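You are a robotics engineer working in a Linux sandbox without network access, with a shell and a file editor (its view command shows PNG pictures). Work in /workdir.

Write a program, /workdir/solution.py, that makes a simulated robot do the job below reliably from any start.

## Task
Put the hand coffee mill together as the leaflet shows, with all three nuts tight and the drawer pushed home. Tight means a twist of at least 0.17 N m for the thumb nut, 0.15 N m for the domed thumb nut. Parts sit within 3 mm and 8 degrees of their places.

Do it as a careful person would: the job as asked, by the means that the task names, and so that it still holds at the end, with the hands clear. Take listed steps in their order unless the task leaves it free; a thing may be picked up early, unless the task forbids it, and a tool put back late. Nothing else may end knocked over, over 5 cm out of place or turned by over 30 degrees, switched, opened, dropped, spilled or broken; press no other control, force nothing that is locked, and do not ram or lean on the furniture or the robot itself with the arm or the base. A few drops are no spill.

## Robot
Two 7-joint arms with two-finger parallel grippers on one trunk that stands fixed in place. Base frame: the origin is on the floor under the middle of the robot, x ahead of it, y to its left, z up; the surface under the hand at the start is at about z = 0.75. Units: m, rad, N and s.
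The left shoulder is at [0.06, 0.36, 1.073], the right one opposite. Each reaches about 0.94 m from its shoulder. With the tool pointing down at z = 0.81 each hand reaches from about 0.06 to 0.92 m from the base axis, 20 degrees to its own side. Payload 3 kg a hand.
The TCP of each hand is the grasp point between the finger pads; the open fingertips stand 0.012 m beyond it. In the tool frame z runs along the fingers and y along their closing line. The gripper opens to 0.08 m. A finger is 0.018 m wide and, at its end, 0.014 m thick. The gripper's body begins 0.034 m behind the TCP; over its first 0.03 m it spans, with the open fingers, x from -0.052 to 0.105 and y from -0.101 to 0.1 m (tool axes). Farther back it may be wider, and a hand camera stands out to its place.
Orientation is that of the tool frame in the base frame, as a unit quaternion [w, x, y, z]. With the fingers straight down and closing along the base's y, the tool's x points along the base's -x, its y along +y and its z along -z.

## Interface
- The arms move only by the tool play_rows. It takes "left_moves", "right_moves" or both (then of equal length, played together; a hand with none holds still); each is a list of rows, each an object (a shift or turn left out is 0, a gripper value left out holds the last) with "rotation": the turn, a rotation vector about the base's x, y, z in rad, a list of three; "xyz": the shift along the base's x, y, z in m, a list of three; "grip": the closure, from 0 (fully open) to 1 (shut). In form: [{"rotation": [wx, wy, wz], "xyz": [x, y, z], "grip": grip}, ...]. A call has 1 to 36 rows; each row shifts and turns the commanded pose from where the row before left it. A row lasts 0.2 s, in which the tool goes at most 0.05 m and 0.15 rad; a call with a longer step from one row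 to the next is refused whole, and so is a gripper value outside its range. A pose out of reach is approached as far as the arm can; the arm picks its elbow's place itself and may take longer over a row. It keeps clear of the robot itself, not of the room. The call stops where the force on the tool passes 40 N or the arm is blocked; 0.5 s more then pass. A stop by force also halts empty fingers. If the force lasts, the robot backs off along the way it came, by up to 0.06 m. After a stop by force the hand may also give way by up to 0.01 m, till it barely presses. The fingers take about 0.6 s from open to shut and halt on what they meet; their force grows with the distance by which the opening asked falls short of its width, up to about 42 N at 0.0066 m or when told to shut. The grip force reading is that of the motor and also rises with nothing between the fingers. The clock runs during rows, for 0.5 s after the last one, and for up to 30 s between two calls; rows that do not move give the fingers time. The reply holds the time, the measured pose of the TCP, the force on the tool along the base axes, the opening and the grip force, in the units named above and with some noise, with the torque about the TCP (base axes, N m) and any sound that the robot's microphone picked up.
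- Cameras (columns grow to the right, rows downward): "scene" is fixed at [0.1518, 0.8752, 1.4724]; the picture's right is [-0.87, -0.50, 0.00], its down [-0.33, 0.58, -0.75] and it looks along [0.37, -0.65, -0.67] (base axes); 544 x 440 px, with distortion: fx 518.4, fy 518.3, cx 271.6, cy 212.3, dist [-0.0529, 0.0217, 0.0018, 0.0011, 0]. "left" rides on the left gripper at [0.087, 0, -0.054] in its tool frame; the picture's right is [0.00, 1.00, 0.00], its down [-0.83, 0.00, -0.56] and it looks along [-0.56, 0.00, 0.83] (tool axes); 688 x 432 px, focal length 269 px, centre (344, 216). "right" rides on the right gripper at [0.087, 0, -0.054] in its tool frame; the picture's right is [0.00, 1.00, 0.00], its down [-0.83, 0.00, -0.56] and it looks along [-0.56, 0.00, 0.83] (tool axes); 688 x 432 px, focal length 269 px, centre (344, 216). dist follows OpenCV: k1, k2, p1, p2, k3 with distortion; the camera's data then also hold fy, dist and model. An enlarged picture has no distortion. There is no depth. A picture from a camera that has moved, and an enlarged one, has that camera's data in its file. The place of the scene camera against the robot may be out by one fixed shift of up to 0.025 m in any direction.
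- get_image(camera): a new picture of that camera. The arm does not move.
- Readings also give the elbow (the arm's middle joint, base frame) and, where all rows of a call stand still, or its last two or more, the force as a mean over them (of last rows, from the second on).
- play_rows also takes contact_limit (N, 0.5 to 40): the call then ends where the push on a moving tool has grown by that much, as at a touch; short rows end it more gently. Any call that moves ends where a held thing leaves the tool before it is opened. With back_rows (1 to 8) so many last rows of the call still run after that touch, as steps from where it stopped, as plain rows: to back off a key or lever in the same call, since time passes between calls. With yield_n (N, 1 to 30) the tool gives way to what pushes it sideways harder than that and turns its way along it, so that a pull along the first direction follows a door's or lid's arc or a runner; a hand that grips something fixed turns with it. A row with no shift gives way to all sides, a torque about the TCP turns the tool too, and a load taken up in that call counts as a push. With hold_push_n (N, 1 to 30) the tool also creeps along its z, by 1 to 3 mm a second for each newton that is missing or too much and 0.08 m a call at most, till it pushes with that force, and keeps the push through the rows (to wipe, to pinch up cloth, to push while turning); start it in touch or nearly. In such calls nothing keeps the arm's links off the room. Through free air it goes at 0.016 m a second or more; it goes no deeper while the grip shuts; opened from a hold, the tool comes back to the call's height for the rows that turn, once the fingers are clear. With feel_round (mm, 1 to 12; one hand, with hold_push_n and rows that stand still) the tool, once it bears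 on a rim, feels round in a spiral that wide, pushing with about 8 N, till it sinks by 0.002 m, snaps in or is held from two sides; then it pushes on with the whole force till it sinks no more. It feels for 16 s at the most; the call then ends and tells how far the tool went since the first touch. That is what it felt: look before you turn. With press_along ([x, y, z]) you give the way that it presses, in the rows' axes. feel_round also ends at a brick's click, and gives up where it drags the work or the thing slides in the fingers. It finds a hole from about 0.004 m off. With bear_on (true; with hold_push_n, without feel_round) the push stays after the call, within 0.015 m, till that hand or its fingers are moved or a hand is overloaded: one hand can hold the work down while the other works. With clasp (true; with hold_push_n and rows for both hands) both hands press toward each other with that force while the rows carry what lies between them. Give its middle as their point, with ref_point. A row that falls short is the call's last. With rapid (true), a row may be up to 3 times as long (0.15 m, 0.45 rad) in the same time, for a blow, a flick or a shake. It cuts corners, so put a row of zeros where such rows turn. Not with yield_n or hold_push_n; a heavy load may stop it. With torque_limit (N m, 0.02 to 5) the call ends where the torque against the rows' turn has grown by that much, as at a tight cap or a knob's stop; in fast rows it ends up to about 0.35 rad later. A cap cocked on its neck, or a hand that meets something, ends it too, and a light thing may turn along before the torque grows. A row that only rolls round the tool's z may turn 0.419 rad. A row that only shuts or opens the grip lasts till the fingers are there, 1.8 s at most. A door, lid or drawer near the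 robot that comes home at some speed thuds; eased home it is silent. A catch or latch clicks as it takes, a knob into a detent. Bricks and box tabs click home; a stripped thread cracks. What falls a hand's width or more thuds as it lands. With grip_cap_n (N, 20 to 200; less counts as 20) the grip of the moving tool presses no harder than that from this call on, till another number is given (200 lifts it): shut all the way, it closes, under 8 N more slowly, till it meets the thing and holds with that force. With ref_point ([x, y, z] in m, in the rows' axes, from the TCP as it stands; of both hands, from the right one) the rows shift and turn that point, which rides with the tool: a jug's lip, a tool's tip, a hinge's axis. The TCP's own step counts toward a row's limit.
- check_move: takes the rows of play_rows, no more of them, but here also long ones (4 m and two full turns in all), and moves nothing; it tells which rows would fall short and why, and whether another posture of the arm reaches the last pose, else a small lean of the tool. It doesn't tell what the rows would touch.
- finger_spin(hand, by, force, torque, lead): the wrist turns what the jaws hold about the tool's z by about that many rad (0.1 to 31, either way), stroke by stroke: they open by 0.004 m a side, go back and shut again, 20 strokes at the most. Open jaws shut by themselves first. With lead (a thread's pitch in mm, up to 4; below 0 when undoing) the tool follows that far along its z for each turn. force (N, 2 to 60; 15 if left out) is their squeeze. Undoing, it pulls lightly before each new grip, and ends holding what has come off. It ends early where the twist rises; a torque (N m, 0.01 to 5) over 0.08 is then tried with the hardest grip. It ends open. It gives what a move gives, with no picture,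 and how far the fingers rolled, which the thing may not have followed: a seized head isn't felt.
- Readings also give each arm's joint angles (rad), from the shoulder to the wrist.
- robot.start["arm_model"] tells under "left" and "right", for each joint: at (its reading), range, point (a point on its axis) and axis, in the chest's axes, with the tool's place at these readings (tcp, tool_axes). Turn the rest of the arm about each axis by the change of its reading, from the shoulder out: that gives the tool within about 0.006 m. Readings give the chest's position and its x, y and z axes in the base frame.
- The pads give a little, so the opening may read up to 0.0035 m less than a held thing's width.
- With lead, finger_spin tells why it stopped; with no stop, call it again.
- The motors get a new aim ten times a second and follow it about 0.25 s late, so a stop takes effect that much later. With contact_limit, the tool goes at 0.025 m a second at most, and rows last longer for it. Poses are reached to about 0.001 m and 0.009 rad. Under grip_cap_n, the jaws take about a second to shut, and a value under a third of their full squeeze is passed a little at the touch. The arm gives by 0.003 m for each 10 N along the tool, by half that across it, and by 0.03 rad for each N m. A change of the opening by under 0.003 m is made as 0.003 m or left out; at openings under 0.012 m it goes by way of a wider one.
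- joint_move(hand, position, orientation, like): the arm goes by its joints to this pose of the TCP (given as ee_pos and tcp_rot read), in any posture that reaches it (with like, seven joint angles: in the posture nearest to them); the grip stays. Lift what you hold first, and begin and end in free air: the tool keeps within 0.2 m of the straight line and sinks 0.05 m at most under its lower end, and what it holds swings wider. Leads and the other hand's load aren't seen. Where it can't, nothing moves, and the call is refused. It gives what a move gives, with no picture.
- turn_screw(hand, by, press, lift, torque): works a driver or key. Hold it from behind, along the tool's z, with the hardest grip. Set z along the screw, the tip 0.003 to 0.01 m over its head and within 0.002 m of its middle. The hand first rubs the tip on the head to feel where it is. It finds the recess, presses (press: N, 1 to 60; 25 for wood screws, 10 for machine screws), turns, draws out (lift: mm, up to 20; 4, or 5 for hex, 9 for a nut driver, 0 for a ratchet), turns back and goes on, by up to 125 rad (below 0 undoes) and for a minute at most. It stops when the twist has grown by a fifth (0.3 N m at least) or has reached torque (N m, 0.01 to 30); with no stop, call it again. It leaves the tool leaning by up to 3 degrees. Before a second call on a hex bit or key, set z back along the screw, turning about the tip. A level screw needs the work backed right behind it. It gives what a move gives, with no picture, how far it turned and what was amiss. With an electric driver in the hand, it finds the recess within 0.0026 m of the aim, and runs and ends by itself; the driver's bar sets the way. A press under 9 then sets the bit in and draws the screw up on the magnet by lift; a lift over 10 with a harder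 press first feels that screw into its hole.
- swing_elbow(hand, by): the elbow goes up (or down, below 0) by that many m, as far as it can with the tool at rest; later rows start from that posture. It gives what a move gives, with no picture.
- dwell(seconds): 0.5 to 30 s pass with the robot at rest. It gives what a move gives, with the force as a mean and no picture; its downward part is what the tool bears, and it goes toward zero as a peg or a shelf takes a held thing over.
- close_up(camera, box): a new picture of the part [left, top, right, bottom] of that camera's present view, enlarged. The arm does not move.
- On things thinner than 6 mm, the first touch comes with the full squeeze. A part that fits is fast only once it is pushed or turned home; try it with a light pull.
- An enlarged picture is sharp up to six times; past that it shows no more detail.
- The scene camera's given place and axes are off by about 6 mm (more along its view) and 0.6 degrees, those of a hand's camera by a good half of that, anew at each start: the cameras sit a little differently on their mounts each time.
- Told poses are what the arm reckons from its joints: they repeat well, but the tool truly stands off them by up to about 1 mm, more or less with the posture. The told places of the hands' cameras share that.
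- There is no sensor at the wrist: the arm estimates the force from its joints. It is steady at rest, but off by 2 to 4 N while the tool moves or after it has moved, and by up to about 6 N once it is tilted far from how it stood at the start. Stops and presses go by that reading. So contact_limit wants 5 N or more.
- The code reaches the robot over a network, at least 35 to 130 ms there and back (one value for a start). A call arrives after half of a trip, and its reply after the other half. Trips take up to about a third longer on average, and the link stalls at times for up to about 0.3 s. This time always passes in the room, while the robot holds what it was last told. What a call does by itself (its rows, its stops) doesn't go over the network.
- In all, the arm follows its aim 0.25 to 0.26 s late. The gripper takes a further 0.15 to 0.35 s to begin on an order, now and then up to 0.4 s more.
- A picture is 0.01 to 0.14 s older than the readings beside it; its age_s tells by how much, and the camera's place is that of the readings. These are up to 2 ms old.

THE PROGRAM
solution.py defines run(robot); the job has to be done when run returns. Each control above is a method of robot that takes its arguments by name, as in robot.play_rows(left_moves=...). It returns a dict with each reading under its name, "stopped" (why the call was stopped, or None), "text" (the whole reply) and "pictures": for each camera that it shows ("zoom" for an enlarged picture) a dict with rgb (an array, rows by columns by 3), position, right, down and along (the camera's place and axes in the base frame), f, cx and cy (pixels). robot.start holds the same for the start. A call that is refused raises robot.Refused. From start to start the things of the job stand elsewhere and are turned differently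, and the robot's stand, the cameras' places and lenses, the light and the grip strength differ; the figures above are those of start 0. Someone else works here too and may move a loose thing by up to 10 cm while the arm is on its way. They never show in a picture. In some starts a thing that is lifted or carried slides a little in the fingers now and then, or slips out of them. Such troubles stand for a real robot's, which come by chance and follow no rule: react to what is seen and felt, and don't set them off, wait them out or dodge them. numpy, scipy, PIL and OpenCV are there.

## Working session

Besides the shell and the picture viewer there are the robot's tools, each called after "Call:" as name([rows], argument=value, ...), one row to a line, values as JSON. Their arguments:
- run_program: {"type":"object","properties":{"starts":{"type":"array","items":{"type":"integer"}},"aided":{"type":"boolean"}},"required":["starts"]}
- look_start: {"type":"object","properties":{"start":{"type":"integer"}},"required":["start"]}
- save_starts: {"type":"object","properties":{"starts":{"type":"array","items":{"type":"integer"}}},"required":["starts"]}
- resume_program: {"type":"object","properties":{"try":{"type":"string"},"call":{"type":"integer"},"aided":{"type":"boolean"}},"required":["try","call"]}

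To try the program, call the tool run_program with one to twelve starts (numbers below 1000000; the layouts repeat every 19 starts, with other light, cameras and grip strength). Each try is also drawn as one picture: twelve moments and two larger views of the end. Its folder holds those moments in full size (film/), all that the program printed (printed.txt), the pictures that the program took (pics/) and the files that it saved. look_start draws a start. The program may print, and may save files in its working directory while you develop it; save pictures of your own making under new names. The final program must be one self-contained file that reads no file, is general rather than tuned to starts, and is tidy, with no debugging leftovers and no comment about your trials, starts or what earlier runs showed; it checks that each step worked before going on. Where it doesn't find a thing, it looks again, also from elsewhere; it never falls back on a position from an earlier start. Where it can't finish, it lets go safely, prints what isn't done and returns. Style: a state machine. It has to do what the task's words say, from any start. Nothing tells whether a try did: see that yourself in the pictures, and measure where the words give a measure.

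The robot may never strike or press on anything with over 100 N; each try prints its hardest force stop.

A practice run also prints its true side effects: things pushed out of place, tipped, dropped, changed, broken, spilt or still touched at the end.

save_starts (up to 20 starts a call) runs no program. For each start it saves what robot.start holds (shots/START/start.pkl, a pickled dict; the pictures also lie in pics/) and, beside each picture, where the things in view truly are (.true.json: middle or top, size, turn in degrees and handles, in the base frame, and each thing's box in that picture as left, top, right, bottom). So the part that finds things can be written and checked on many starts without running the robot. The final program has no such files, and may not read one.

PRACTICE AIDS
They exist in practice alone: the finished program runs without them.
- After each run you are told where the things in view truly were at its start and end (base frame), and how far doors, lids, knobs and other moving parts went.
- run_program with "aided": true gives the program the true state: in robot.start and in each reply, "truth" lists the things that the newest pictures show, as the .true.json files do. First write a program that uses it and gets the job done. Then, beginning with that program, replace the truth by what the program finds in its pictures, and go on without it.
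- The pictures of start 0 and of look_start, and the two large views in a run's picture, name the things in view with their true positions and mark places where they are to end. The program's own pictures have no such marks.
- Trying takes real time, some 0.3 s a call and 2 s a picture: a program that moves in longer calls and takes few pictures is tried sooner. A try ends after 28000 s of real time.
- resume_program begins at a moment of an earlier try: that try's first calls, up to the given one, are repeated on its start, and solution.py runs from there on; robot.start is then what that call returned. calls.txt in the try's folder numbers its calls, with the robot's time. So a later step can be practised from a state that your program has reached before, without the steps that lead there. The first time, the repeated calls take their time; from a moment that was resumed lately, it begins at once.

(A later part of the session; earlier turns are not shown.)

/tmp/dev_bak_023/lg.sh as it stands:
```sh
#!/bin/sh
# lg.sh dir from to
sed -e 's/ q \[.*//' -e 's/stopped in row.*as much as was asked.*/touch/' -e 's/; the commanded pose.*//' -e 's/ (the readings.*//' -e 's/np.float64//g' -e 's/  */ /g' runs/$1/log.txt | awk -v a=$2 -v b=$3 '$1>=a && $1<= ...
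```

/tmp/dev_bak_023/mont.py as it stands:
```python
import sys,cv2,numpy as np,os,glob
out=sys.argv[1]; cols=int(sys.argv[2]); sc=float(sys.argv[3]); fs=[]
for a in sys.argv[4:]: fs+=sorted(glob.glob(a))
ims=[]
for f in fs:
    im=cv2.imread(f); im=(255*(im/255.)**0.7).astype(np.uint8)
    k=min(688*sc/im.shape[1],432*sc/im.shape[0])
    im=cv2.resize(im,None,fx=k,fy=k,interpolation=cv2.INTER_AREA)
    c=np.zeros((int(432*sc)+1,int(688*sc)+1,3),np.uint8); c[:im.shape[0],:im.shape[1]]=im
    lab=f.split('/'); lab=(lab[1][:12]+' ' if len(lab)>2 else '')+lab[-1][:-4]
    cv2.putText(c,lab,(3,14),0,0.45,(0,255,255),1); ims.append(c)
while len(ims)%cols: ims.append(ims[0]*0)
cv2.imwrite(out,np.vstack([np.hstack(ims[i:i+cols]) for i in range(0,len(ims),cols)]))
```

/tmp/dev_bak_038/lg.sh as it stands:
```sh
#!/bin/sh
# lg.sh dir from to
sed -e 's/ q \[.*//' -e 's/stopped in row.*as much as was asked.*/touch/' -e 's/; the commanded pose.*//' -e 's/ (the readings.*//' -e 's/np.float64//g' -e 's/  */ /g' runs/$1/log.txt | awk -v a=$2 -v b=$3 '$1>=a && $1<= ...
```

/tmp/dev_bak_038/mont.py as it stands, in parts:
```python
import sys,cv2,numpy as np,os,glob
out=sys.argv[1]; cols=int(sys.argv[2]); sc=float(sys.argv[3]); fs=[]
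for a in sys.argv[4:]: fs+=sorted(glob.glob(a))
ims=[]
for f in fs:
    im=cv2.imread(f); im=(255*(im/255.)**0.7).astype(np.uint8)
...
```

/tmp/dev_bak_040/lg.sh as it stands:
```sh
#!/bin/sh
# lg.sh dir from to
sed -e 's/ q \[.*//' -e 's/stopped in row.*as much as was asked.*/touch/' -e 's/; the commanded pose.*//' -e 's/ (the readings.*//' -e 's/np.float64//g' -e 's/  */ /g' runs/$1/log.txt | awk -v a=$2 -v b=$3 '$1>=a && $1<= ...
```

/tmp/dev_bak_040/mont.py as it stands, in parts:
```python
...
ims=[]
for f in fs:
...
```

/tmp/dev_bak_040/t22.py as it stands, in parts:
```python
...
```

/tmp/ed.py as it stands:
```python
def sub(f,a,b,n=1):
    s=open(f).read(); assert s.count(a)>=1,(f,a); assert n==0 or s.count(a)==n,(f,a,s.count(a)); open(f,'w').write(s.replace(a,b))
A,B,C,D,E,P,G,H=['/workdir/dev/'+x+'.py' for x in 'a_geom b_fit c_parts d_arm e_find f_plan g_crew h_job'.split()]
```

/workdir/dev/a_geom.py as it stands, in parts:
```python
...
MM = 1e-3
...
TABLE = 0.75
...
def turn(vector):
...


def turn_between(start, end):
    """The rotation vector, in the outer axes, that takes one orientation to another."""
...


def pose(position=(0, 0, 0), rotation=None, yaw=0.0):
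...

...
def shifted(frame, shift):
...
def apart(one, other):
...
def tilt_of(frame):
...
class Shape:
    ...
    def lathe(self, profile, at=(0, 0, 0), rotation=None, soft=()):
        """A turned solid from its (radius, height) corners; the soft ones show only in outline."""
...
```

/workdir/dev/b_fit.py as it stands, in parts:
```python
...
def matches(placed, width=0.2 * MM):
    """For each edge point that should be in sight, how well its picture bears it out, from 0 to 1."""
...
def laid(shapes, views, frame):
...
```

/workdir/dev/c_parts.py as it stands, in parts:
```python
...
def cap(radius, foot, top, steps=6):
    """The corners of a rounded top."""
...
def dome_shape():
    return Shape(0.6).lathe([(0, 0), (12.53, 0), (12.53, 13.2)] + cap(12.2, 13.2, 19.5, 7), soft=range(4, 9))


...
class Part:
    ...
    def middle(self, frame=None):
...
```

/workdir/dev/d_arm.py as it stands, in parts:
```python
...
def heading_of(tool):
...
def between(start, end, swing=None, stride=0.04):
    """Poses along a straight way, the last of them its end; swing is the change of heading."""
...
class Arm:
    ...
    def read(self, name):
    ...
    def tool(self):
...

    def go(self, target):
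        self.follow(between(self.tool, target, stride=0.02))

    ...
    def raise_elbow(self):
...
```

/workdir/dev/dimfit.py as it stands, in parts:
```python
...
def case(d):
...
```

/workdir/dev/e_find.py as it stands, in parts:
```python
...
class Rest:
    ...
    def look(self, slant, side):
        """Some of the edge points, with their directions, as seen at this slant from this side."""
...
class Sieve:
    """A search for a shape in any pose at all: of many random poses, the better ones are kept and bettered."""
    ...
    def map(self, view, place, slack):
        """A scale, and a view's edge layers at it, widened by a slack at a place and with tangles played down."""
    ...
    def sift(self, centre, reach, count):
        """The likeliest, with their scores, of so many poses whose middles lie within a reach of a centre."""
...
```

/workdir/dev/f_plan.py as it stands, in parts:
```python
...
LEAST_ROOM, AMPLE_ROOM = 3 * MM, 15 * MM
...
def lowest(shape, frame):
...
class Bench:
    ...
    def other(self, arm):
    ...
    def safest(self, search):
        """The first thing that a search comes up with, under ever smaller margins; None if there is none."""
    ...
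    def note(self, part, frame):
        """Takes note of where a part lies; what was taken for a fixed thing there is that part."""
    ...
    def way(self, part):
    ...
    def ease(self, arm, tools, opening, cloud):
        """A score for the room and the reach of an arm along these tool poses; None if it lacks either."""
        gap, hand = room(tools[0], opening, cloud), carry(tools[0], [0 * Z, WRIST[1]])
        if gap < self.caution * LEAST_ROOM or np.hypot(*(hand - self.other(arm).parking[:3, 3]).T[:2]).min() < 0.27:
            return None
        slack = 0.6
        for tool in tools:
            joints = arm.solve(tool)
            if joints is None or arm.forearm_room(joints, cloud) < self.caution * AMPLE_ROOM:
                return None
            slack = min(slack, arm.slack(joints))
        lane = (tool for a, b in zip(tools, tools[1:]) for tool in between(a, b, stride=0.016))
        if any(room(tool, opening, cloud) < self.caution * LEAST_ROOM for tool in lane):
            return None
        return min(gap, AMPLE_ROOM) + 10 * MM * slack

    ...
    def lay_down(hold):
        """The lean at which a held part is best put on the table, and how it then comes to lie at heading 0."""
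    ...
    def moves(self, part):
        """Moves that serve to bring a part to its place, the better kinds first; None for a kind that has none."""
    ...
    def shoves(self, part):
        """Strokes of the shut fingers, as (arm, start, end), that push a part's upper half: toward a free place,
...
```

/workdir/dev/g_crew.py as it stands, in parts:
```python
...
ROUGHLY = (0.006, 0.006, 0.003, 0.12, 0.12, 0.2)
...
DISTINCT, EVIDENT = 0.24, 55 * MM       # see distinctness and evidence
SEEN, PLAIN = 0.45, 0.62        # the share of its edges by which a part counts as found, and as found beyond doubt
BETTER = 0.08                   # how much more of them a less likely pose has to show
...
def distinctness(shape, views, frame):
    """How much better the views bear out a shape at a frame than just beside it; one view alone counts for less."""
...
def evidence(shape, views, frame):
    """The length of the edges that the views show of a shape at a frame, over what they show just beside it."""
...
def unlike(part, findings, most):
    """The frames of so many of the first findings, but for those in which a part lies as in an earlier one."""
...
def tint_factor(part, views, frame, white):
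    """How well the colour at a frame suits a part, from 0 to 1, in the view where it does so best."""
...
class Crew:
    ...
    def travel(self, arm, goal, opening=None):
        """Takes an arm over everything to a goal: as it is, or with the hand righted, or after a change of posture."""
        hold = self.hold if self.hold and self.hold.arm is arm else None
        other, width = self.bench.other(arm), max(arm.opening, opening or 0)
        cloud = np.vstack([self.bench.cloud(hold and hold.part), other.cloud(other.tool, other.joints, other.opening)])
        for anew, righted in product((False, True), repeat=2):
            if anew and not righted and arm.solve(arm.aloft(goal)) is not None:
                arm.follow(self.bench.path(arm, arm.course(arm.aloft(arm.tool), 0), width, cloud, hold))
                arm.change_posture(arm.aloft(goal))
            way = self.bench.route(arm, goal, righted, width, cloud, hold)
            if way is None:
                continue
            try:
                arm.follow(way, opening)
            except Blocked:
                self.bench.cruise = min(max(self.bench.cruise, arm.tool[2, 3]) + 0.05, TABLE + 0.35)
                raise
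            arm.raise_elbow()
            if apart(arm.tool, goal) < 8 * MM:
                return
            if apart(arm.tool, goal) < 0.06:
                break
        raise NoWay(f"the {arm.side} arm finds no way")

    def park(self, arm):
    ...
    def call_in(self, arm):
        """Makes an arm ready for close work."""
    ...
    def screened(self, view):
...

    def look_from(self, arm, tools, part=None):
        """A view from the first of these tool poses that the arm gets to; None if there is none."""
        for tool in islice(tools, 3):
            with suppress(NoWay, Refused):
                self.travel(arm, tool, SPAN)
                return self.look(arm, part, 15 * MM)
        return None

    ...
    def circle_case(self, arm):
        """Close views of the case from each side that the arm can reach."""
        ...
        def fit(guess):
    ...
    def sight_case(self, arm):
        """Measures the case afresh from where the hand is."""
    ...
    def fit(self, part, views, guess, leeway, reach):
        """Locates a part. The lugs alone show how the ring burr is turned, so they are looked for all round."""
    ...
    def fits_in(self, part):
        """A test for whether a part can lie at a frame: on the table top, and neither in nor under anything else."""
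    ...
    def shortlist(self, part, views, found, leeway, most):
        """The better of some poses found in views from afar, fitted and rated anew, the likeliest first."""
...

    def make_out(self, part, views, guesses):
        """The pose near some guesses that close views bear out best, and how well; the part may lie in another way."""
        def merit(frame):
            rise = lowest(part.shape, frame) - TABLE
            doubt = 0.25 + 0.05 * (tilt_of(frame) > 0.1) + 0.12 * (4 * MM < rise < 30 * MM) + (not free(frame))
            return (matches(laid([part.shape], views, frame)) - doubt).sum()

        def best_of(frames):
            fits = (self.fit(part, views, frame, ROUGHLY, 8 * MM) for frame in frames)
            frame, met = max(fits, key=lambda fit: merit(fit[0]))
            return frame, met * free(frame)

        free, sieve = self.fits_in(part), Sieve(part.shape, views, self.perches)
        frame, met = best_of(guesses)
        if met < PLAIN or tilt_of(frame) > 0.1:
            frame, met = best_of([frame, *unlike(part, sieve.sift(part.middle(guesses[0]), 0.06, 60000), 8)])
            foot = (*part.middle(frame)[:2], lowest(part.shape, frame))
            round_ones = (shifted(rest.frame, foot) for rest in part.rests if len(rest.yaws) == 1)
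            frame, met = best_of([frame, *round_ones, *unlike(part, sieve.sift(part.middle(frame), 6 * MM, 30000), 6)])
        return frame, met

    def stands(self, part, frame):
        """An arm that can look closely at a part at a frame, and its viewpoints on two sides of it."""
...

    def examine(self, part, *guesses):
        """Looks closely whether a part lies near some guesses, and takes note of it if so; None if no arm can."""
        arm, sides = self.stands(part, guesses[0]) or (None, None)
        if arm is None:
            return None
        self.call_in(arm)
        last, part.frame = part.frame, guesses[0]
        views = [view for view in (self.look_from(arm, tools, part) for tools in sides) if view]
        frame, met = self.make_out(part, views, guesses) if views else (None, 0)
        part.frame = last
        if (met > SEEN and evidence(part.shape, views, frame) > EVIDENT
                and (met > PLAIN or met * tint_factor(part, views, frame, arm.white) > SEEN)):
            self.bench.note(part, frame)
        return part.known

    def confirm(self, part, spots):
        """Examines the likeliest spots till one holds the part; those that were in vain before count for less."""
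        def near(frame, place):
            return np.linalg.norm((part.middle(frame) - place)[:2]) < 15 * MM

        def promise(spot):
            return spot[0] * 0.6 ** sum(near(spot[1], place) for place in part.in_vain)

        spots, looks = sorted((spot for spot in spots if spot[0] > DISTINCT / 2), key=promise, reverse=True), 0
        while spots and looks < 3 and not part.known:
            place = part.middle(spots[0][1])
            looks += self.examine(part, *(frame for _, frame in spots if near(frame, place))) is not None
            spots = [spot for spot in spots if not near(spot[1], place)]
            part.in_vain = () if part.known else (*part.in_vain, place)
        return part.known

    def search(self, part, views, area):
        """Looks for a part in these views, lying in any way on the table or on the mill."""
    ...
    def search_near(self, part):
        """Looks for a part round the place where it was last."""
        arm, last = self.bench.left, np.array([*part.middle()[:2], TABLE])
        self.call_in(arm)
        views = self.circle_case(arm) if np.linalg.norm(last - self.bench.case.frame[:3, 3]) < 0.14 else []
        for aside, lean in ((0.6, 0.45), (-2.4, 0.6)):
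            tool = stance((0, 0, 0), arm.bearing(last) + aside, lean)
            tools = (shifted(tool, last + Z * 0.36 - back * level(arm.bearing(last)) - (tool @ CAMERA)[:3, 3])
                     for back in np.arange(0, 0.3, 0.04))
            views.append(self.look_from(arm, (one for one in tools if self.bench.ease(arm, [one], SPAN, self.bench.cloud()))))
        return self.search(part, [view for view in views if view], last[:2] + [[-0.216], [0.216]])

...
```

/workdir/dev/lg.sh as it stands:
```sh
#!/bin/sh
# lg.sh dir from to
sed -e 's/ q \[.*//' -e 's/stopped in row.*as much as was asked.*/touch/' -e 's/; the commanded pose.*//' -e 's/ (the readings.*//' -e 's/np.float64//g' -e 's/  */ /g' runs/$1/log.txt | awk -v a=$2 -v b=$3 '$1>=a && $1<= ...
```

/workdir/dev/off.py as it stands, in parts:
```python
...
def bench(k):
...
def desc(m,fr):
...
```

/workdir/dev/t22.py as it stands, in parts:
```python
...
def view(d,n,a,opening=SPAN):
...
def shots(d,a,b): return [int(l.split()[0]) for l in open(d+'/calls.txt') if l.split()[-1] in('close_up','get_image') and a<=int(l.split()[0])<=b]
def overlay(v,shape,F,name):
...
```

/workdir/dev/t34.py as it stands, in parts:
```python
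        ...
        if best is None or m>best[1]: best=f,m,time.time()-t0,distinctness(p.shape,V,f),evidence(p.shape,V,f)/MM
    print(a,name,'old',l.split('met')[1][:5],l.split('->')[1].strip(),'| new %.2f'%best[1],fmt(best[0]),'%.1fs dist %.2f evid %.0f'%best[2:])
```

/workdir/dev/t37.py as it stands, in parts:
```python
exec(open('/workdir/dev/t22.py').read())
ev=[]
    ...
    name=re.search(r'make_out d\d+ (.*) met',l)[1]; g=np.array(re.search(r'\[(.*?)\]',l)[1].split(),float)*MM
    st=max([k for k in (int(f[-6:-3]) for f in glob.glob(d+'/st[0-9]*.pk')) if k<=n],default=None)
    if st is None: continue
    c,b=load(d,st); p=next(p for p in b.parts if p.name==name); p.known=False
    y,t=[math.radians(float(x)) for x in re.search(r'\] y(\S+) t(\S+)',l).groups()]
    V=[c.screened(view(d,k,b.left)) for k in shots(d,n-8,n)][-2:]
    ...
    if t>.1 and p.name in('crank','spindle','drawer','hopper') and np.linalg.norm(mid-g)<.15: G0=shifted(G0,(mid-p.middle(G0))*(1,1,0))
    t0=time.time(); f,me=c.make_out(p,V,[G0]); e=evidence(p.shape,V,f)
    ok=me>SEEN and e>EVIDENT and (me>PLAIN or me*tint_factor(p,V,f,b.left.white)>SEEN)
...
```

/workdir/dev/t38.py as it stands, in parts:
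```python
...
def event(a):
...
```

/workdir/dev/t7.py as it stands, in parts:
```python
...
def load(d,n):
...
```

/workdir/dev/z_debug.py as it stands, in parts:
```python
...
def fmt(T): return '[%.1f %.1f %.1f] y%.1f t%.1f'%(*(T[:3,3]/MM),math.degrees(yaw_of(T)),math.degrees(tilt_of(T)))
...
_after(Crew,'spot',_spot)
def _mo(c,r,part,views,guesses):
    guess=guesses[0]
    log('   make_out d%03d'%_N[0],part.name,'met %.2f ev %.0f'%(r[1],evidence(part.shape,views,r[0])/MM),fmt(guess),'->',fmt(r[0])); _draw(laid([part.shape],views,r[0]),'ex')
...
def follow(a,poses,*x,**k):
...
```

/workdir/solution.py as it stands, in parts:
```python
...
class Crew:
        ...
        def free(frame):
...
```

```bash
cd /workdir && cat > dev/t39.py <<'E'
exec(open('/workdir/dev/t38.py').read())
fs=[]
for a in sys.argv[1:]:
    c,b,p,g,V,l=event(a); y=math.radians(float(re.search(r'\] y(\S+)',l)[1]))
    f,m=c.make_out(p,V,[pose(g,yaw=y)]); print(a,p.name,'%.2f'%m,fmt(f),'tint %.2f'%tint_factor(p,V,f,b.left.white),'ev %.0f'%(evidence(p.shape,V,f)/MM),'dist %.2f'%distinctness(p.shape,V,f))
    for k,v in enumerate(V): fs.append('/tmp/%s_%d.jpg'%(a.replace(':','_'),k)); overlay(v,p.shape,f,fs[-1])
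import os; os.system('python3 dev/mont.py /tmp/m.png 4 0.5 '+' '.join(fs))
E
OMP_NUM_THREADS=1 python3 dev/t39.py 031s88:271 040s200:82 040s201:311 040s200:476 040s201:574 040s204:146
```

```text
031s88:271 ring burr 0.64 [634.9 204.0 789.8] yaw -27.9 tilt 103.00 tint 0.92 ev 126 dist 0.21
040s200:82 spindle 0.49 [521.1 317.8 856.2] yaw -71.6 tilt 101.93 tint 0.98 ev 103 dist 0.20
040s201:311 collar 0.49 [453.5 403.6 761.9] yaw -59.0 tilt 60.24 tint 0.22 ev 145 dist 0.37
040s200:476 crank 0.50 [476.7 574.6 768.5] yaw -70.5 tilt 60.05 tint 1.00 ev 233 dist 0.24
040s201:574 domed nut 0.71 [471.2 256.7 768.4] yaw 36.1 tilt 100.84 tint 0.23 ev 53 dist 0.30
040s204:146 ring burr 0.25 [592.0 293.5 765.7] yaw 27.2 tilt 58.96 tint 0.37 ev 42 dist 0.11
```

View /tmp/m.png

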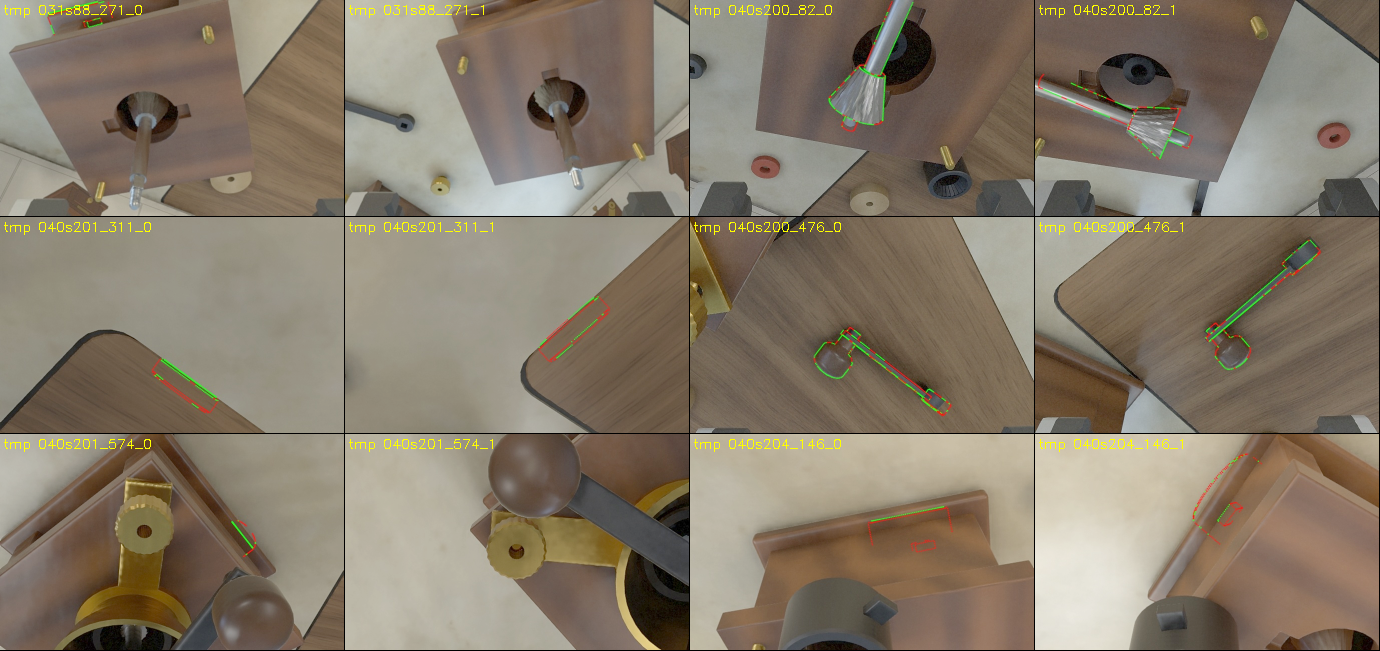

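```bash
cd /workdir && cat > /tmp/e4.py <<'E'
exec(open('/tmp/ed.py').read())
s=open(G).read()
i=s.index('    def examine(self'); j=s.index('    def confirm(self')
s=s[:i]+'''    def examine(self, part, *guesses):
        """Looks whether a part lies near some guesses, first round about and then closely, and takes note of it
        if so; None if no arm can look there."""
        for margin, least in ((70 * MM, FAINT), (15 * MM, SEEN)):
            arm, sides = self.stands(part, guesses[0]) or (None, None)
            if arm is None:
                return None
            self.call_in(arm)
            last, part.frame = part.frame, guesses[0]
            views = [view for view in (self.look_from(arm, tools, part, margin) for tools in sides) if view]
            frame, met = self.make_out(part, views, guesses, margin) if views else (None, 0)
            part.frame, guesses = last, [frame]
            if met < least or evidence(part.shape, views, frame) < EVIDENT:
                return False
        self.bench.note(part, frame)
        return True

'''+s[j:]
open(G,'w').write(s)
sub(G,'''    def look_from(self, arm, tools, part=None):''','''    def look_from(self, arm, tools, part=None, margin=15 * MM):''')
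sub(G,"return self.look(arm, part, 15 * MM)","return self.look(arm, part, margin)")
sub(G,'''    def make_out(self, part, views, guesses):
        """The pose near some guesses that close views bear out best, and how well; the part may lie in another way."""
        def merit(frame):
''','''    def make_out(self, part, views, guesses, reach):
        """The pose within reach of some guesses that views bear out best, and how well; the part may lie in any way."""
        def likely(frame):
            return free(frame) and tint_factor(part, views, frame, self.bench.left.white) > 0.3

        def merit(frame):
''')
sub(G,"+ (not free(frame))\n","+ (not likely(frame))\n")
sub(G,"return frame, met * free(frame)","return frame, met * likely(frame)")
sub(G,"sieve.sift(part.middle(guesses[0]), 0.06, 60000), 8)","sieve.sift(part.middle(guesses[0]), reach + 0.02, 100000), 8)")
sub(G,'''SEEN, PLAIN = 0.45, 0.62        # the share of its edges by which a part counts as found, and as found beyond doubt''',
'''# The share of its edges by which a part is worth a closer look, counts as found, and as found beyond doubt.
FAINT, SEEN, PLAIN = 0.33, 0.45, 0.62''')
sub(G,'''        views = self.circle_case(arm) if np.linalg.norm(last - self.bench.case.frame[:3, 3]) < 0.14 else []
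''','''        views = self.circle_case(arm) if np.linalg.norm(last - self.bench.case.frame[:3, 3]) < 0.16 else []
        if views:
            self.sight_case(arm)
''')
# a stuck arm goes back the way it came
sub(G,'''            try:
                arm.follow(way, opening)
            except Blocked:
                self.bench.cruise = min(max(self.bench.cruise, arm.tool[2, 3]) + 0.05, TABLE + 0.35)
                raise
            arm.raise_elbow()
            if apart(arm.tool, goal) < 8 * MM:
                return
            if apart(arm.tool, goal) < 0.06:
                break
''','''            trail = [arm.tool, *way]
            try:
                arm.follow(way, opening)
            except Blocked:
                self.bench.cruise = min(max(self.bench.cruise, arm.tool[2, 3]) + 0.05, TABLE + 0.35)
                raise
            arm.raise_elbow()
            short = apart(arm.tool, goal)
            if short < 8 * MM:
                return
            arm.retrace(trail)
            if short < 0.06:
                break
''')
sub(D,'''    def go(self, target):''','''    def retrace(self, trail):
        """Goes back along the poses on which the arm has got stuck, as it does near the robot's own body."""
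        here = min(range(len(trail)), key=lambda i: apart(trail[i], self.tool) + 0.2 * np.linalg.norm(turn_between(trail[i], self.tool)))
        for pose_before in [trail[max(here - 1, 0)]]:
            self.follow([*between(self.tool, pose_before), *trail[:max(here - 1, 0)][::-1]])
        self.raise_elbow()

    def go(self, target):''')
sub(D,'''        here = min(range(len(trail)), key=lambda i: apart(trail[i], self.tool) + 0.2 * np.linalg.norm(turn_between(trail[i], self.tool)))
        for pose_before in [trail[max(here - 1, 0)]]:
            self.follow([*between(self.tool, pose_before), *trail[:max(here - 1, 0)][::-1]])
''','''        gaps = [apart(tool, self.tool) + 0.2 * np.linalg.norm(turn_between(tool, self.tool)) for tool in trail]
        back = trail[:max(np.argmin(gaps), 1)][::-1]
        self.follow(between(self.tool, back[0]) + back[1:])
''')
sub(P,'''        if gap < self.caution * LEAST_ROOM or np.hypot(*(hand - self.other(arm).parking[:3, 3]).T[:2]).min() < 0.27:
            return None
''','''        others = (self.other(arm).parking[:3, 3], self.other(arm).pivots[0])
        if gap < self.caution * LEAST_ROOM or cKDTree(hand[:, :2]).query(np.array(others)[:, :2])[0].min() < 0.27:
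            return None
''')
E
python3 /tmp/e4.py; sed -i 's/def _mo(c,r,part,views,guesses):/def _mo(c,r,part,views,guesses,reach):/' dev/z_debug.py; sed -i 's/c.make_out(p,V,\[G0\])/c.make_out(p,V,[G0],.04)/' dev/t37.py; sed -i 's/c.make_out(p,V,\[pose(g,yaw=y)\])/c.make_out(p,V,[pose(g,yaw=y)],.04)/' dev/t39.py
cat > dev/t40.py <<'E'
exec(open('/workdir/dev/t22.py').read())
for a in sys.argv[1:]:
    d,r,name=a.split(':'); d='runs/'+d.replace('s','_start'); a0,b0=map(int,r.split('-'))
    st=max(k for k in (int(f[-6:-3]) for f in glob.glob(d+'/st[0-9]*.pk')) if k<=a0)
    c,b=load(d,st); p=next(p for p in b.parts if p.name.startswith(name)); p.known=False
    V=[c.screened(view(d,k,b.left)) for k in shots(d,a0,b0)]; t0=time.time()
    r=c.shortlist(p,V,Sieve(p.shape,V,c.perches).sift(b.case.middle(),.16,300000),ROUGHLY,12)
    print(a,len(V),'%.0fs'%(time.time()-t0),' | '.join('%.2f %s t%.0f'%(s,(p.middle(f)/MM).round(),math.degrees(tilt_of(f))) for s,f in r[:3]),flush=True)
E
grep -n "spot\|make_out" runs/039_start99/log.txt | sed -n '12,22p' | cut -c1-110; grep -h "spot ring\|spot spindle" runs/040_start20[034]/log.txt | cut -c1-90 | head -20
(OMP_NUM_THREADS=1 python3 dev/t40.py 040s202:157-169:hopper 040s202:170-181:hopper 040s204:426-437:drawer > /tmp/o0.txt 2>&1 & OMP_NUM_THREADS=1 python3 dev/t40.py 040s204:438-449:drawer 040s204:450-461:drawer 040s202:182-193:hopper > /tmp/o1.txt 2>&1; wait); cat /tmp/o0.txt /tmp/o1.txt
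```

```text
18:  71.2 c47    spot bottle 0.28 [558.5 -243.9 744.9] y4.6 t0.0 | 0.28 [718.4 -248.4 745.6] y-4.5 t0.1 | 0.28
19:  71.2 c47    spot spindle 0.21 [624.5 598.7 750.0] y0.0 t0.1 | 0.06 [846.5 137.7 750.0] y-0.0 t0.0 | 0.05 
20: 111.8 c51    make_out d000 spindle met 0.60 [624.5 598.7 750.0] y0.0 t0.1 -> [624.2 599.0 749.9] y-14.3 t0
49: 171.7 c85    make_out d007 spindle met 0.60 [649.8 384.7 750.0] y-6.9 t0.1 -> [641.7 444.7 767.5] y5.1 t90
82: 204.1 c107    make_out d028 spindle met 0.57 [634.1 638.2 767.7] y-4.2 t95.6 -> [635.7 631.5 768.7] y-149.
234: 331.9 c179    make_out d145 spindle met 0.27 [654.4 355.9 750.0] y83.1 t0.3 -> [654.9 413.5 764.9] y18.9 
235: 361.7 c191    spot spindle 0.16 [815.6 458.3 767.1] y-84.6 t97.7 | 0.12 [816.1 434.7 767.9] y-85.0 t97.7 
236: 361.7 c191    spot spindle 0.09 [629.2 344.7 865.5] y88.2 t90.2 | 0.08 [631.1 344.2 890.7] y91.8 t91.1 | 
238: 382.0 c196    make_out d146 spindle met 0.22 [815.6 458.3 767.1] y-84.6 t97.7 -> [827.4 443.1 765.2] y-81
239: 390.3 c200    make_out d147 spindle met 0.32 [816.1 434.7 767.9] y-85.0 t97.7 -> [814.8 436.3 769.4] y-82
240: 412.8 c212    spot spindle 0.17 [593.0 371.0 767.7] y-88.8 t97.7 | 0.15 [832.1 366.5 766.8] y-178.9 t97.7
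  72.2 c47    spot ring burr 0.30 [579.0 495.5 750.4] y64.9 t0.0 | 0.25 [579.0 495.5 750.4
  72.2 c47    spot spindle 0.44 [636.0 338.8 749.4] y0.0 t0.1 | 0.07 [773.1 -164.9 750.0] 
 187.6 c94    spot spindle 0.08 [519.9 417.6 769.6] y-3.4 t97.6 | 0.06 [598.8 341.0 768.3]
 187.6 c94    spot spindle 0.28 [520.5 317.6 854.9] y-165.6 t97.9 | 0.10 [561.4 342.0 856.
 187.6 c94    spot spindle 0.17 [637.7 423.9 851.4] y-34.7 t148.8 | 0.03 [391.7 277.9 799.
  74.1 c47    spot ring burr 0.34 [489.5 223.1 750.0] y159.5 t0.0 | 0.04 [846.4 126.9 748.
  74.1 c47    spot spindle 0.33 [677.4 533.3 749.5] y0.0 t0.0 | 0.08 [843.0 160.8 749.1] y
 234.2 c122    spot ring burr 0.32 [506.0 375.1 769.9] y-42.6 t61.6 | 0.19 [470.8 397.0 77
 234.2 c122    spot ring burr 0.30 [634.6 208.9 838.3] y100.6 t4.4 | 0.22 [632.1 208.8 869
 234.2 c122    spot ring burr 0.13 [823.5 134.3 784.9] y76.8 t118.2 | 0.11 [805.8 377.0 78
  76.8 c48    spot ring burr 0.28 [591.1 218.0 750.4] y131.3 t0.0 | 0.06 [496.3 176.2 751.
  76.8 c48    spot spindle 0.32 [508.7 442.7 749.2] y0.0 t0.0 | 0.12 [536.6 -121.2 749.7] 
 341.3 c162    spot ring burr 0.13 [792.7 234.8 771.6] y-179.5 t59.2 | 0.11 [845.1 299.9 7
 341.3 c162    spot ring burr 0.27 [623.2 267.7 836.8] y171.9 t0.1 | 0.19 [623.3 267.7 867
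 341.3 c162    spot ring burr 0.07 [847.7 270.3 779.1] y-174.3 t88.3 | 0.07 [662.9 424.6 7
040s202:157-169:hopper 6 16s 0.33 [582. 381. 824.] t32 | 0.20 [582. 381. 823.] t32 | 0.02 [818. 249. 800.] t64
040s202:170-181:hopper 6 17s 0.24 [582. 381. 823.] t33 | 0.18 [582. 381. 823.] t33 | 0.15 [582. 381. 823.] t33
040s204:426-437:drawer 6 15s 0.32 [543. 380. 812.] t54 | 0.32 [543. 380. 812.] t54 | 0.32 [543. 380. 812.] t54
040s204:438-449:drawer 6 14s 0.33 [543. 379. 812.] t54 | 0.22 [545. 378. 810.] t129 | 0.17 [552. 370. 820.] t126
040s204:450-461:drawer 6 15s 0.36 [543. 379. 812.] t54 | 0.36 [543. 379. 812.] t54 | 0.25 [545. 378. 810.] t129
040s202:182-193:hopper 6 17s 0.30 [582. 381. 824.] t32 | 0.18 [582. 381. 824.] t33 | 0.18 [582. 381. 823.] t33
```

```bash
cd /workdir && (OMP_NUM_THREADS=1 python3 dev/t40.py 039s99:180-191:spindle 040s200:83-94:spindle 040s203:110-122:ring > /tmp/o0.txt 2>&1 & OMP_NUM_THREADS=1 python3 dev/t40.py 040s204:151-162:ring 039s99:201-212:spindle > /tmp/o1.txt 2>&1; wait); cat /tmp/o0.txt /tmp/o1.txt; t=$(grep "LET GO domed" runs/040_start201/log.txt | awk '{print int($1)}'); sh dev/lg.sh 040_start201 $t $((t+135)) 200 | grep -v "track\|swing_elbow\|RECOVER\|PLAN\|travel\|sight_case" | head -60
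```

```text
039s99:180-191:spindle 6 13s 0.32 [664. 366. 797.] t39 | 0.15 [823. 382. 757.] t99 | 0.12 [820. 293. 768.] t86
040s200:83-94:spindle 6 12s 0.28 [464. 303. 847.] t98 | 0.23 [464. 303. 848.] t96 | 0.07 [470. 304. 848.] t101
040s203:110-122:ring 6 15s 0.30 [633. 209. 854.] t4 | 0.26 [633. 209. 854.] t4 | 0.26 [633. 209. 854.] t4
040s204:151-162:ring 6 15s 0.26 [623. 268. 852.] t0 | 0.23 [623. 268. 852.] t0 | 0.23 [623. 268. 852.] t0
039s99:201-212:spindle 6 14s 0.31 [664. 367. 798.] t39 | 0.17 [826. 254. 762.] t96 | 0.15 [829. 131. 758.] t93
 570.1 c379 LET GO domed nut row 3 of 13 [629.5 264.5 827.0] y2.8 t0.2
 570.1 c379 SETBACK let go on purpose
 570.1 c379 FIND domed nut
 579.3 c383 make_out d085 domed nut met 0.48 ev 126 [629.5 264.5 750.0] y2.8 t0.2 -> [663.2 262.7 763.7] y-176.5 t92.0
 579.3 c383 move left domed nut at [663.2 262.7 763.7] y-176.5 t92.0 h1.6>-2.4 lean 0.55>-1.06 fit cpu 0.8
 579.3 c383 GRASP domed nut
 590.0 c385 fit d086 match domed met 0.47 d [0.5 0.3 0.8] [1. 0.1 0.2] rel [93.5 146.0 14.5] y-140.6 t91.0
 590.0 c385 fit d087 match domed met 0.41 d [ 0.6 -2. 5.3] [-4.5 -0.2 0.1] rel [95.0 144.1 19.0] y-137.3 t96.5
 592.6 c387 feel short -0.1 F [-0.4, -3.1, -0.6] side [ 0.4 -0.1 -0.1]
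 595.2 c390 grip 23.7 35.2
 596.2 c392 fit d088 match domed met 0.49 d [ 0.5 -0.9 0.7] [-1.3 -0.1 -0.2] rel [93.9 145.1 34.3] y-140.0 t92.3
 596.2 c392 fit d089 match domed met 0.51 d [ 0.7 -3.2 4.3] [-5.1 -0.2 -0. ] rel [95.5 143.4 37.9] y-137.5 t96.1
 596.2 c392 CARRY domed nut
 608.0 c394 SEAT domed nut
 608.0 c395 fit d090 match domed met 0.55 d [ 0.1 0.1 -0.6] [0.4 0.3 0. ] rel [-1.6 0.1 176.8] y-44.7 t0.7
 608.0 c395 fit d091 match domed met 0.57 d [ 1.2 1.2 -1.7] [ 2. -1. -0.] rel [-1.4 1.6 175.7] y-44.7 t2.3
 608.0 c397 square d093 [0.72, 0.72, 0.72, 0.72] False [-0.9 0.4 154.7] y-164.4 t0.0
 612.1 c401 feel short 12.1 F [0.3, -0.6, -2.7] side [ 0.9 -0. 12.1]
 629.2 c402 wriggle short 12.2 F [3.2, -2.3, 6.2] side [-0.8 0.1 12.2]
 629.9 c404 fit d094 match domed met 0.57 d [ 0.3 0.9 -0.3] [ 1.2 -1.7 0. ] rel [-1.3 0.5 175.8] y-43.9 t2.0
 629.9 c404 fit d095 match domed met 0.59 d [ 0.6 1.1 -0.6] [ 1.9 -2.1 0. ] rel [-1.2 0.8 175.5] y-43.9 t2.6
 629.9 c406 square d097 [0.76, 0.76, 0.76, 0.77] False [-1.2 -0.9 154.6] y-164.4 t0.0
 634.0 c410 feel short 11.3 F [1.2, -2.9, -3.0] side [-1.1 -0.1 11.3]
 651.4 c411 wriggle short 9.0 F [0.9, -1.3, 8.4] side [-3.9 -1.7 9. ]
 652.1 c413 fit d098 match domed met 0.53 d [1. 1.1 2. ] [ 2.5 -3.4 -0. ] rel [-2.1 0.4 175.0] y-44.2 t4.6
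 652.1 c413 fit d099 match domed met 0.52 d [1.3 1.2 1.6] [ 4.6 -4.4 -0. ] rel [-2.0 0.8 174.6] y-44.1 t6.7
 652.1 c415 square d101 [0.55, 0.55, 0.55, 0.55] False [-1.7 -1.2 154.6] y-164.4 t0.0
 656.3 c419 feel short 11.0 F [1.2, -2.0, -4.2] side [-0.2 -0.8 11. ]
 673.4 c420 wriggle short 10.9 F [-0.3, -2.1, 4.2] side [-1.9 -0.7 10.9]
 674.2 c421 SETBACK the domed nut will not go in
 674.9 c422 CARRY domed nut
 678.4 c423 SET_DOWN domed nut
 678.4 c424 fit d102 match domed met 0.58 d [1.6 1.4 0.2] [ 2.6 -3. 0. ] [406.3 445.8 774.8] y-72.4 t46.3
 678.4 c424 fit d103 match domed met 0.58 d [1.6 1.3 0.2] [ 2.9 -3.3 0. ] [406.3 445.7 774.8] y-72.3 t46.7
 681.8 c428 feel short -0.3 F [0.5, -1.0, -1.7] side [-0.1 0. -0.3]
 682.8 c429 call play_rows 1.0s stopped in row 1 (left hand): the force on the tool passed its limit at 40 N
 682.8 c429 SETBACK the left arm was stopped: stopped in row 1 (left hand): the force on the tool passed its limit at 40 N
 682.8 c429 FIND domed nut
 693.6 c433 make_out d104 domed nut met 0.64 ev 198 [404.3 444.7 758.4] y-73.9 t42.3 -> [404.7 444.4 757.6] y-0.0 t0.8
 693.6 c433 move left domed nut at [404.7 444.4 757.6] y-0.0 t0.8 h-3.1>3.0 lean -0.30>-0.31 fit cpu 4.2
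 693.6 c433 GRASP domed nut
 704.3 c435 fit d105 match domed met 0.56 d [ 1.5 0.6 -0.7] [-0.5 -3.3 -0. ] [406.2 445.0 756.9] y-0.0 t3.9
 704.3 c435 fit d106 match domed met 0.57 d [ 2.1 0.6 -0.5] [-0.5 -4.3 -0. ] [406.7 445.0 757.1] y-0.0 t4.8
```

```bash
cd /workdir && cat > /tmp/pp.py <<'E'
exec(open('/workdir/dev/t38.py').read())
c,b,p,g,V,l=event('040s201:433')
print([(np.round(r.up,2).tolist(),len(r.yaws)) for r in p.rests])
f,m=c.make_out(p,V,[pose(g)],.04); print(m,fmt(f))
S=Sieve(p.shape,V,c.perches)
for s,h in S.sift(p.middle(f),6*MM,30000)[::8]:
    h2,m2=c.fit(p,V,h,ROUGHLY,8*MM); print('%.2f'%s,fmt(h),'-> %.2f'%m2,fmt(h2),'low %.1f'%((lowest(p.shape,h2)-TABLE)/MM))
fs=[]
for k,v in enumerate(V): fs.append('/tmp/q%d.jpg'%k); overlay(v,p.shape,f,fs[-1])
import os; os.system('python3 dev/mont.py /tmp/m.png 3 0.65 '+' '.join(fs)+' runs/040_start201/d102_domed0.jpg')
E
OMP_NUM_THREADS=1 python3 /tmp/pp.py
```

```text
[([0.0, 0.0, 1.0], 1), ([-0.07, -0.02, -1.0], 1), ([-0.54, 0.84, -0.0], 14)]
0.6391888140939959 [404.7 444.4 757.7] yaw -0.0 tilt 0.77
0.79 [404.8 444.4 770.0] yaw 49.0 tilt 179.63 -> 0.68 [404.7 444.3 770.6] yaw 49.0 tilt 179.57 low 1.1
0.77 [404.6 444.3 769.6] yaw 46.7 tilt 160.45 -> 0.65 [404.7 444.3 770.5] yaw 46.1 tilt 178.20 low 1.0
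0.76 [404.9 444.5 769.5] yaw -15.3 tilt 168.67 -> 0.55 [404.7 444.3 770.7] yaw -15.4 tilt 175.67 low 1.2
0.76 [404.8 444.5 769.8] yaw -135.8 tilt 175.05 -> 0.68 [404.7 444.3 770.6] yaw -135.7 tilt 179.60 low 1.1
0.75 [404.5 444.3 771.0] yaw 152.9 tilt 170.95 -> 0.44 [404.6 444.2 771.2] yaw 154.3 tilt 168.05 low 1.6
0.74 [404.5 444.4 769.6] yaw 81.0 tilt 162.14 -> 0.45 [404.6 444.2 770.8] yaw 79.0 tilt 169.02 low 1.3
0.74 [405.0 444.1 769.5] yaw 121.5 tilt 176.93 -> 0.68 [404.7 444.3 770.6] yaw 121.5 tilt 179.52 low 1.1
0.73 [404.1 444.9 771.2] yaw -91.5 tilt 159.80 -> 0.43 [404.6 444.2 771.0] yaw -87.2 tilt 167.99 low 1.5
```

View /tmp/m.png

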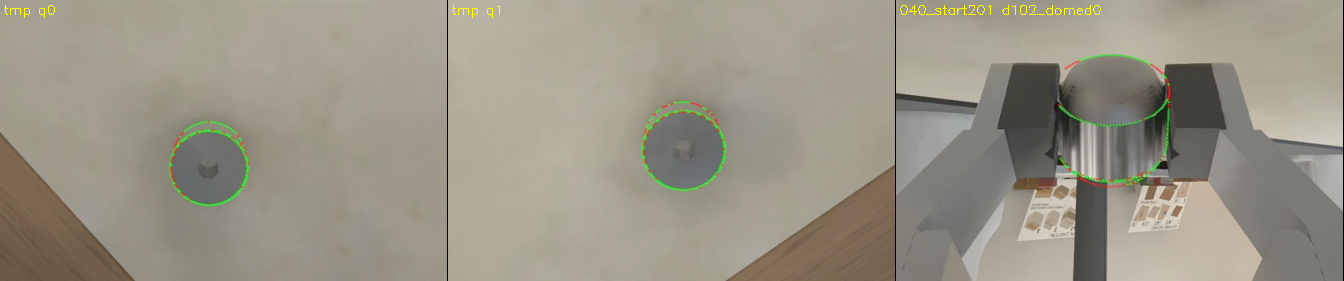

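```bash
cd /workdir && cat > /tmp/e5.py <<'E'
exec(open('/tmp/ed.py').read())
sub(G,'''        frame, met = best_of(guesses)
        if met < PLAIN or tilt_of(frame) > 0.1:
            frame, met = best_of([frame, *unlike(part, sieve.sift(part.middle(guesses[0]), reach + 0.02, 100000), 8)])
            foot = (*part.middle(frame)[:2], lowest(part.shape, frame))
            round_ones = (shifted(rest.frame, foot) for rest in part.rests if len(rest.yaws) == 1)
            frame, met = best_of([frame, *round_ones, *unlike(part, sieve.sift(part.middle(frame), 6 * MM, 30000), 6)])
        return frame, met
''','''        frame, _ = best_of([*guesses, *unlike(part, sieve.sift(part.middle(guesses[0]), reach + 0.02, 100000), 8)])
        foot = (*part.middle(frame)[:2], lowest(part.shape, frame))
        round_ones = (shifted(rest.frame, foot) for rest in part.rests if len(rest.yaws) == 1)
        return best_of([frame, *round_ones, *unlike(part, sieve.sift(part.middle(frame), 6 * MM, 30000), 6)])
''')
sub(C,"lathe([(0, 0), (12.53, 0), (12.53, 13.2)] + cap(12.2, 13.2, 19.5, 7), soft=range(4, 9))","lathe([(0, 0), (3.3, 0), (12.53, 0), (12.53, 13.2)] + cap(12.2, 13.2, 19.5, 7), soft=range(5, 10))")
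E
python3 /tmp/e5.py; cat dev/t23.py; cat > /tmp/pp.py <<'E'
exec(open('/workdir/dev/t38.py').read())
for a in ('040s201:433','040s202:156','040s204:465','039s99:179','040s200:82','038s99:200'):
    c,b,p,g,V,l=event(a); f,m=c.make_out(p,V,[pose(g)],.04); print(a,p.name,'%.2f'%m,fmt(f))
    b.note(p,f); p.spoilt=()
    for k in range(4):
        t0=time.time(); mv=b.safest(lambda:b.moves(p)); 
        if mv is None: print('   none; shove',b.safest(lambda:b.shoves(p)) is not None); break
        print('   ',desc(mv,mv.hold.part.frame),b.caution,'%.0fs'%(time.time()-t0))
        if mv.fitting: break
        q=mv.hold.part; ly=b.lay_down(mv.hold)[2]; R=pose(yaw=heading_of(mv.goal@mv.hold.grip))@pose(rotation=ly)
        q.frame=shifted(R,[*q.middle(mv.goal)[:2]-q.middle(R)[:2],TABLE-lowest(q.shape,R)])
E
OMP_NUM_THREADS=1 python3 /tmp/pp.py
```

```text
__name__='x'; exec(open('/workdir/dev/mock.py').read().replace("t0=time.time(); j.run(); print(","return j,m\n    print("))
SETBACKS_A_STEP=5; MOVES_A_STEP=9
import io,contextlib
def trial(k,idx,r,seed):
    j,m=dry(k); b=j.bench; part=b.parts[idx]; rng=np.random.default_rng(seed)
    j.surveyed=j.measured=True; b.left.calibrated=b.right.calibrated=True
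    b.case.frame=pose((.6,.28,TABLE),yaw=math.radians(-165)); b.case.done=True
    for p in b.parts[1:idx]: p.frame,p.mounted,p.done=b.home(p),True,True
    for p in b.parts[idx+1:]: p.frame,p.known=None,False
    a=rng.uniform(1.6,4.7); part.frame=pose(b.case.frame[:3,3]+rng.uniform(.16,.24)*level(a),yaw=rng.uniform(0,6.3))@part.rests[r].frame
    log=[]; _p=j.plan
    def plan():
        if part.mounted: return State.END
        s=_p()
        if s is State.SHOVE: log.append('shove'); j.move=None
        if s is State.GRASP: log.append('%s%s t%.0f'%(j.move.hold.arm.side[0],'' if j.move.hold.part is part else j.move.hold.part.name,math.degrees(tilt_of(part.frame)))+(' fit' if j.move.fitting else ''))
        return s
    def find():
        if j.move and j.move.hold.part is part:
            R=toppled(part.shape,part.frame[:3,:3],j.move.hold.arm.tool[:3,1])
            if R is not None:
                f=pose(rotation=R); part.frame=shifted(f,[*(part.middle()-part.middle(f))[:2],TABLE-lowest(part.shape,f)])
        part.known=True; return State.PLAN
    j.plan,j.find=plan,find; j.leave=lambda:State.END
    with contextlib.redirect_stdout(io.StringIO()) as o: t0=time.time(); j.run()
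    return ('ok ' if part.mounted else 'FAIL ')+' > '.join(log)+' %.0fs'%(time.time()-t0)+''.join(l for l in o.getvalue().split('\n') if l.startswith(part.name) and 'no hand' not in l)[:90]
for a in sys.argv[1:]:
    idx,r=map(int,a.split(':')); p=mill_parts()[idx]; rest=p.rests[r]
    if 1:
        if r: print(p.name,rest.up.round(2),'|',' || '.join(trial(0,idx,r,s) for s in range(3)),flush=True)
040s201:433 domed nut 0.64 [404.7 444.4 757.7] yaw -81.2 tilt 0.78
    l domed  h-2.7>3.0 lean -0.30 fit 1 4s
040s202:156 hopper 0.68 [589.4 368.8 800.1] yaw 125.5 tilt 32.40
    l hopper h-1.1>-0.4 lean 0.00 fit 1 0s
040s204:465 drawer 0.60 [536.0 385.2 763.4] yaw -133.5 tilt 54.12
    l drawer h-0.8>-0.8 lean -0.30 to [427.0 490.2 750.4] yaw -132.8 tilt 0.57 1 1s
    l drawer h-0.7>-0.8 lean -0.30 fit 1 0sTraceback (most recent call last):
  File "/tmp/pp.py", line 3, in <module>
    c,b,p,g,V,l=event(a); f,m=c.make_out(p,V,[pose(g)],.04); print(a,p.name,'%.2f'%m,fmt(f))
                ~~~~~^^^
  File "<string>", line 7, in event
  File "<string>", line 5, in load
TypeError: 'numpy.ndarray' object is not callable
```

```bash
cd /workdir && cat > /tmp/pq.py <<'E'
exec(open('/workdir/dev/t38.py').read())
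c,b,p,g,V,l=event('040s201:433')
for h in (pose((.4047,.4444,.7577)),pose((.4047,.4443,.7706),turn(X*math.pi))):
    f,m=c.fit(p,V,h,ROUGHLY,8*MM); M=matches(laid([p.shape],V,f)); print(fmt(f),m,len(M),M.sum(),c.fits_in(p)(f),tint_factor(p,V,f,b.left.white))
    overlay(V[0],p.shape,f,'/tmp/q%d.jpg'%(h[2,2]<0))
import os; os.system('python3 dev/mont.py /tmp/m.png 2 0.8 /tmp/q0.jpg /tmp/q1.jpg')
E
OMP_NUM_THREADS=1 python3 /tmp/pq.py
```

```text
[404.7 444.4 757.7] yaw -0.0 tilt 0.77 0.6391797465300971 623 398.20898208825054 True 0.9941552261594007
[404.7 444.3 770.7] yaw 0.0 tilt 179.55 0.6775556546663727 438 296.76937674387125 True 0.99985096876529
```

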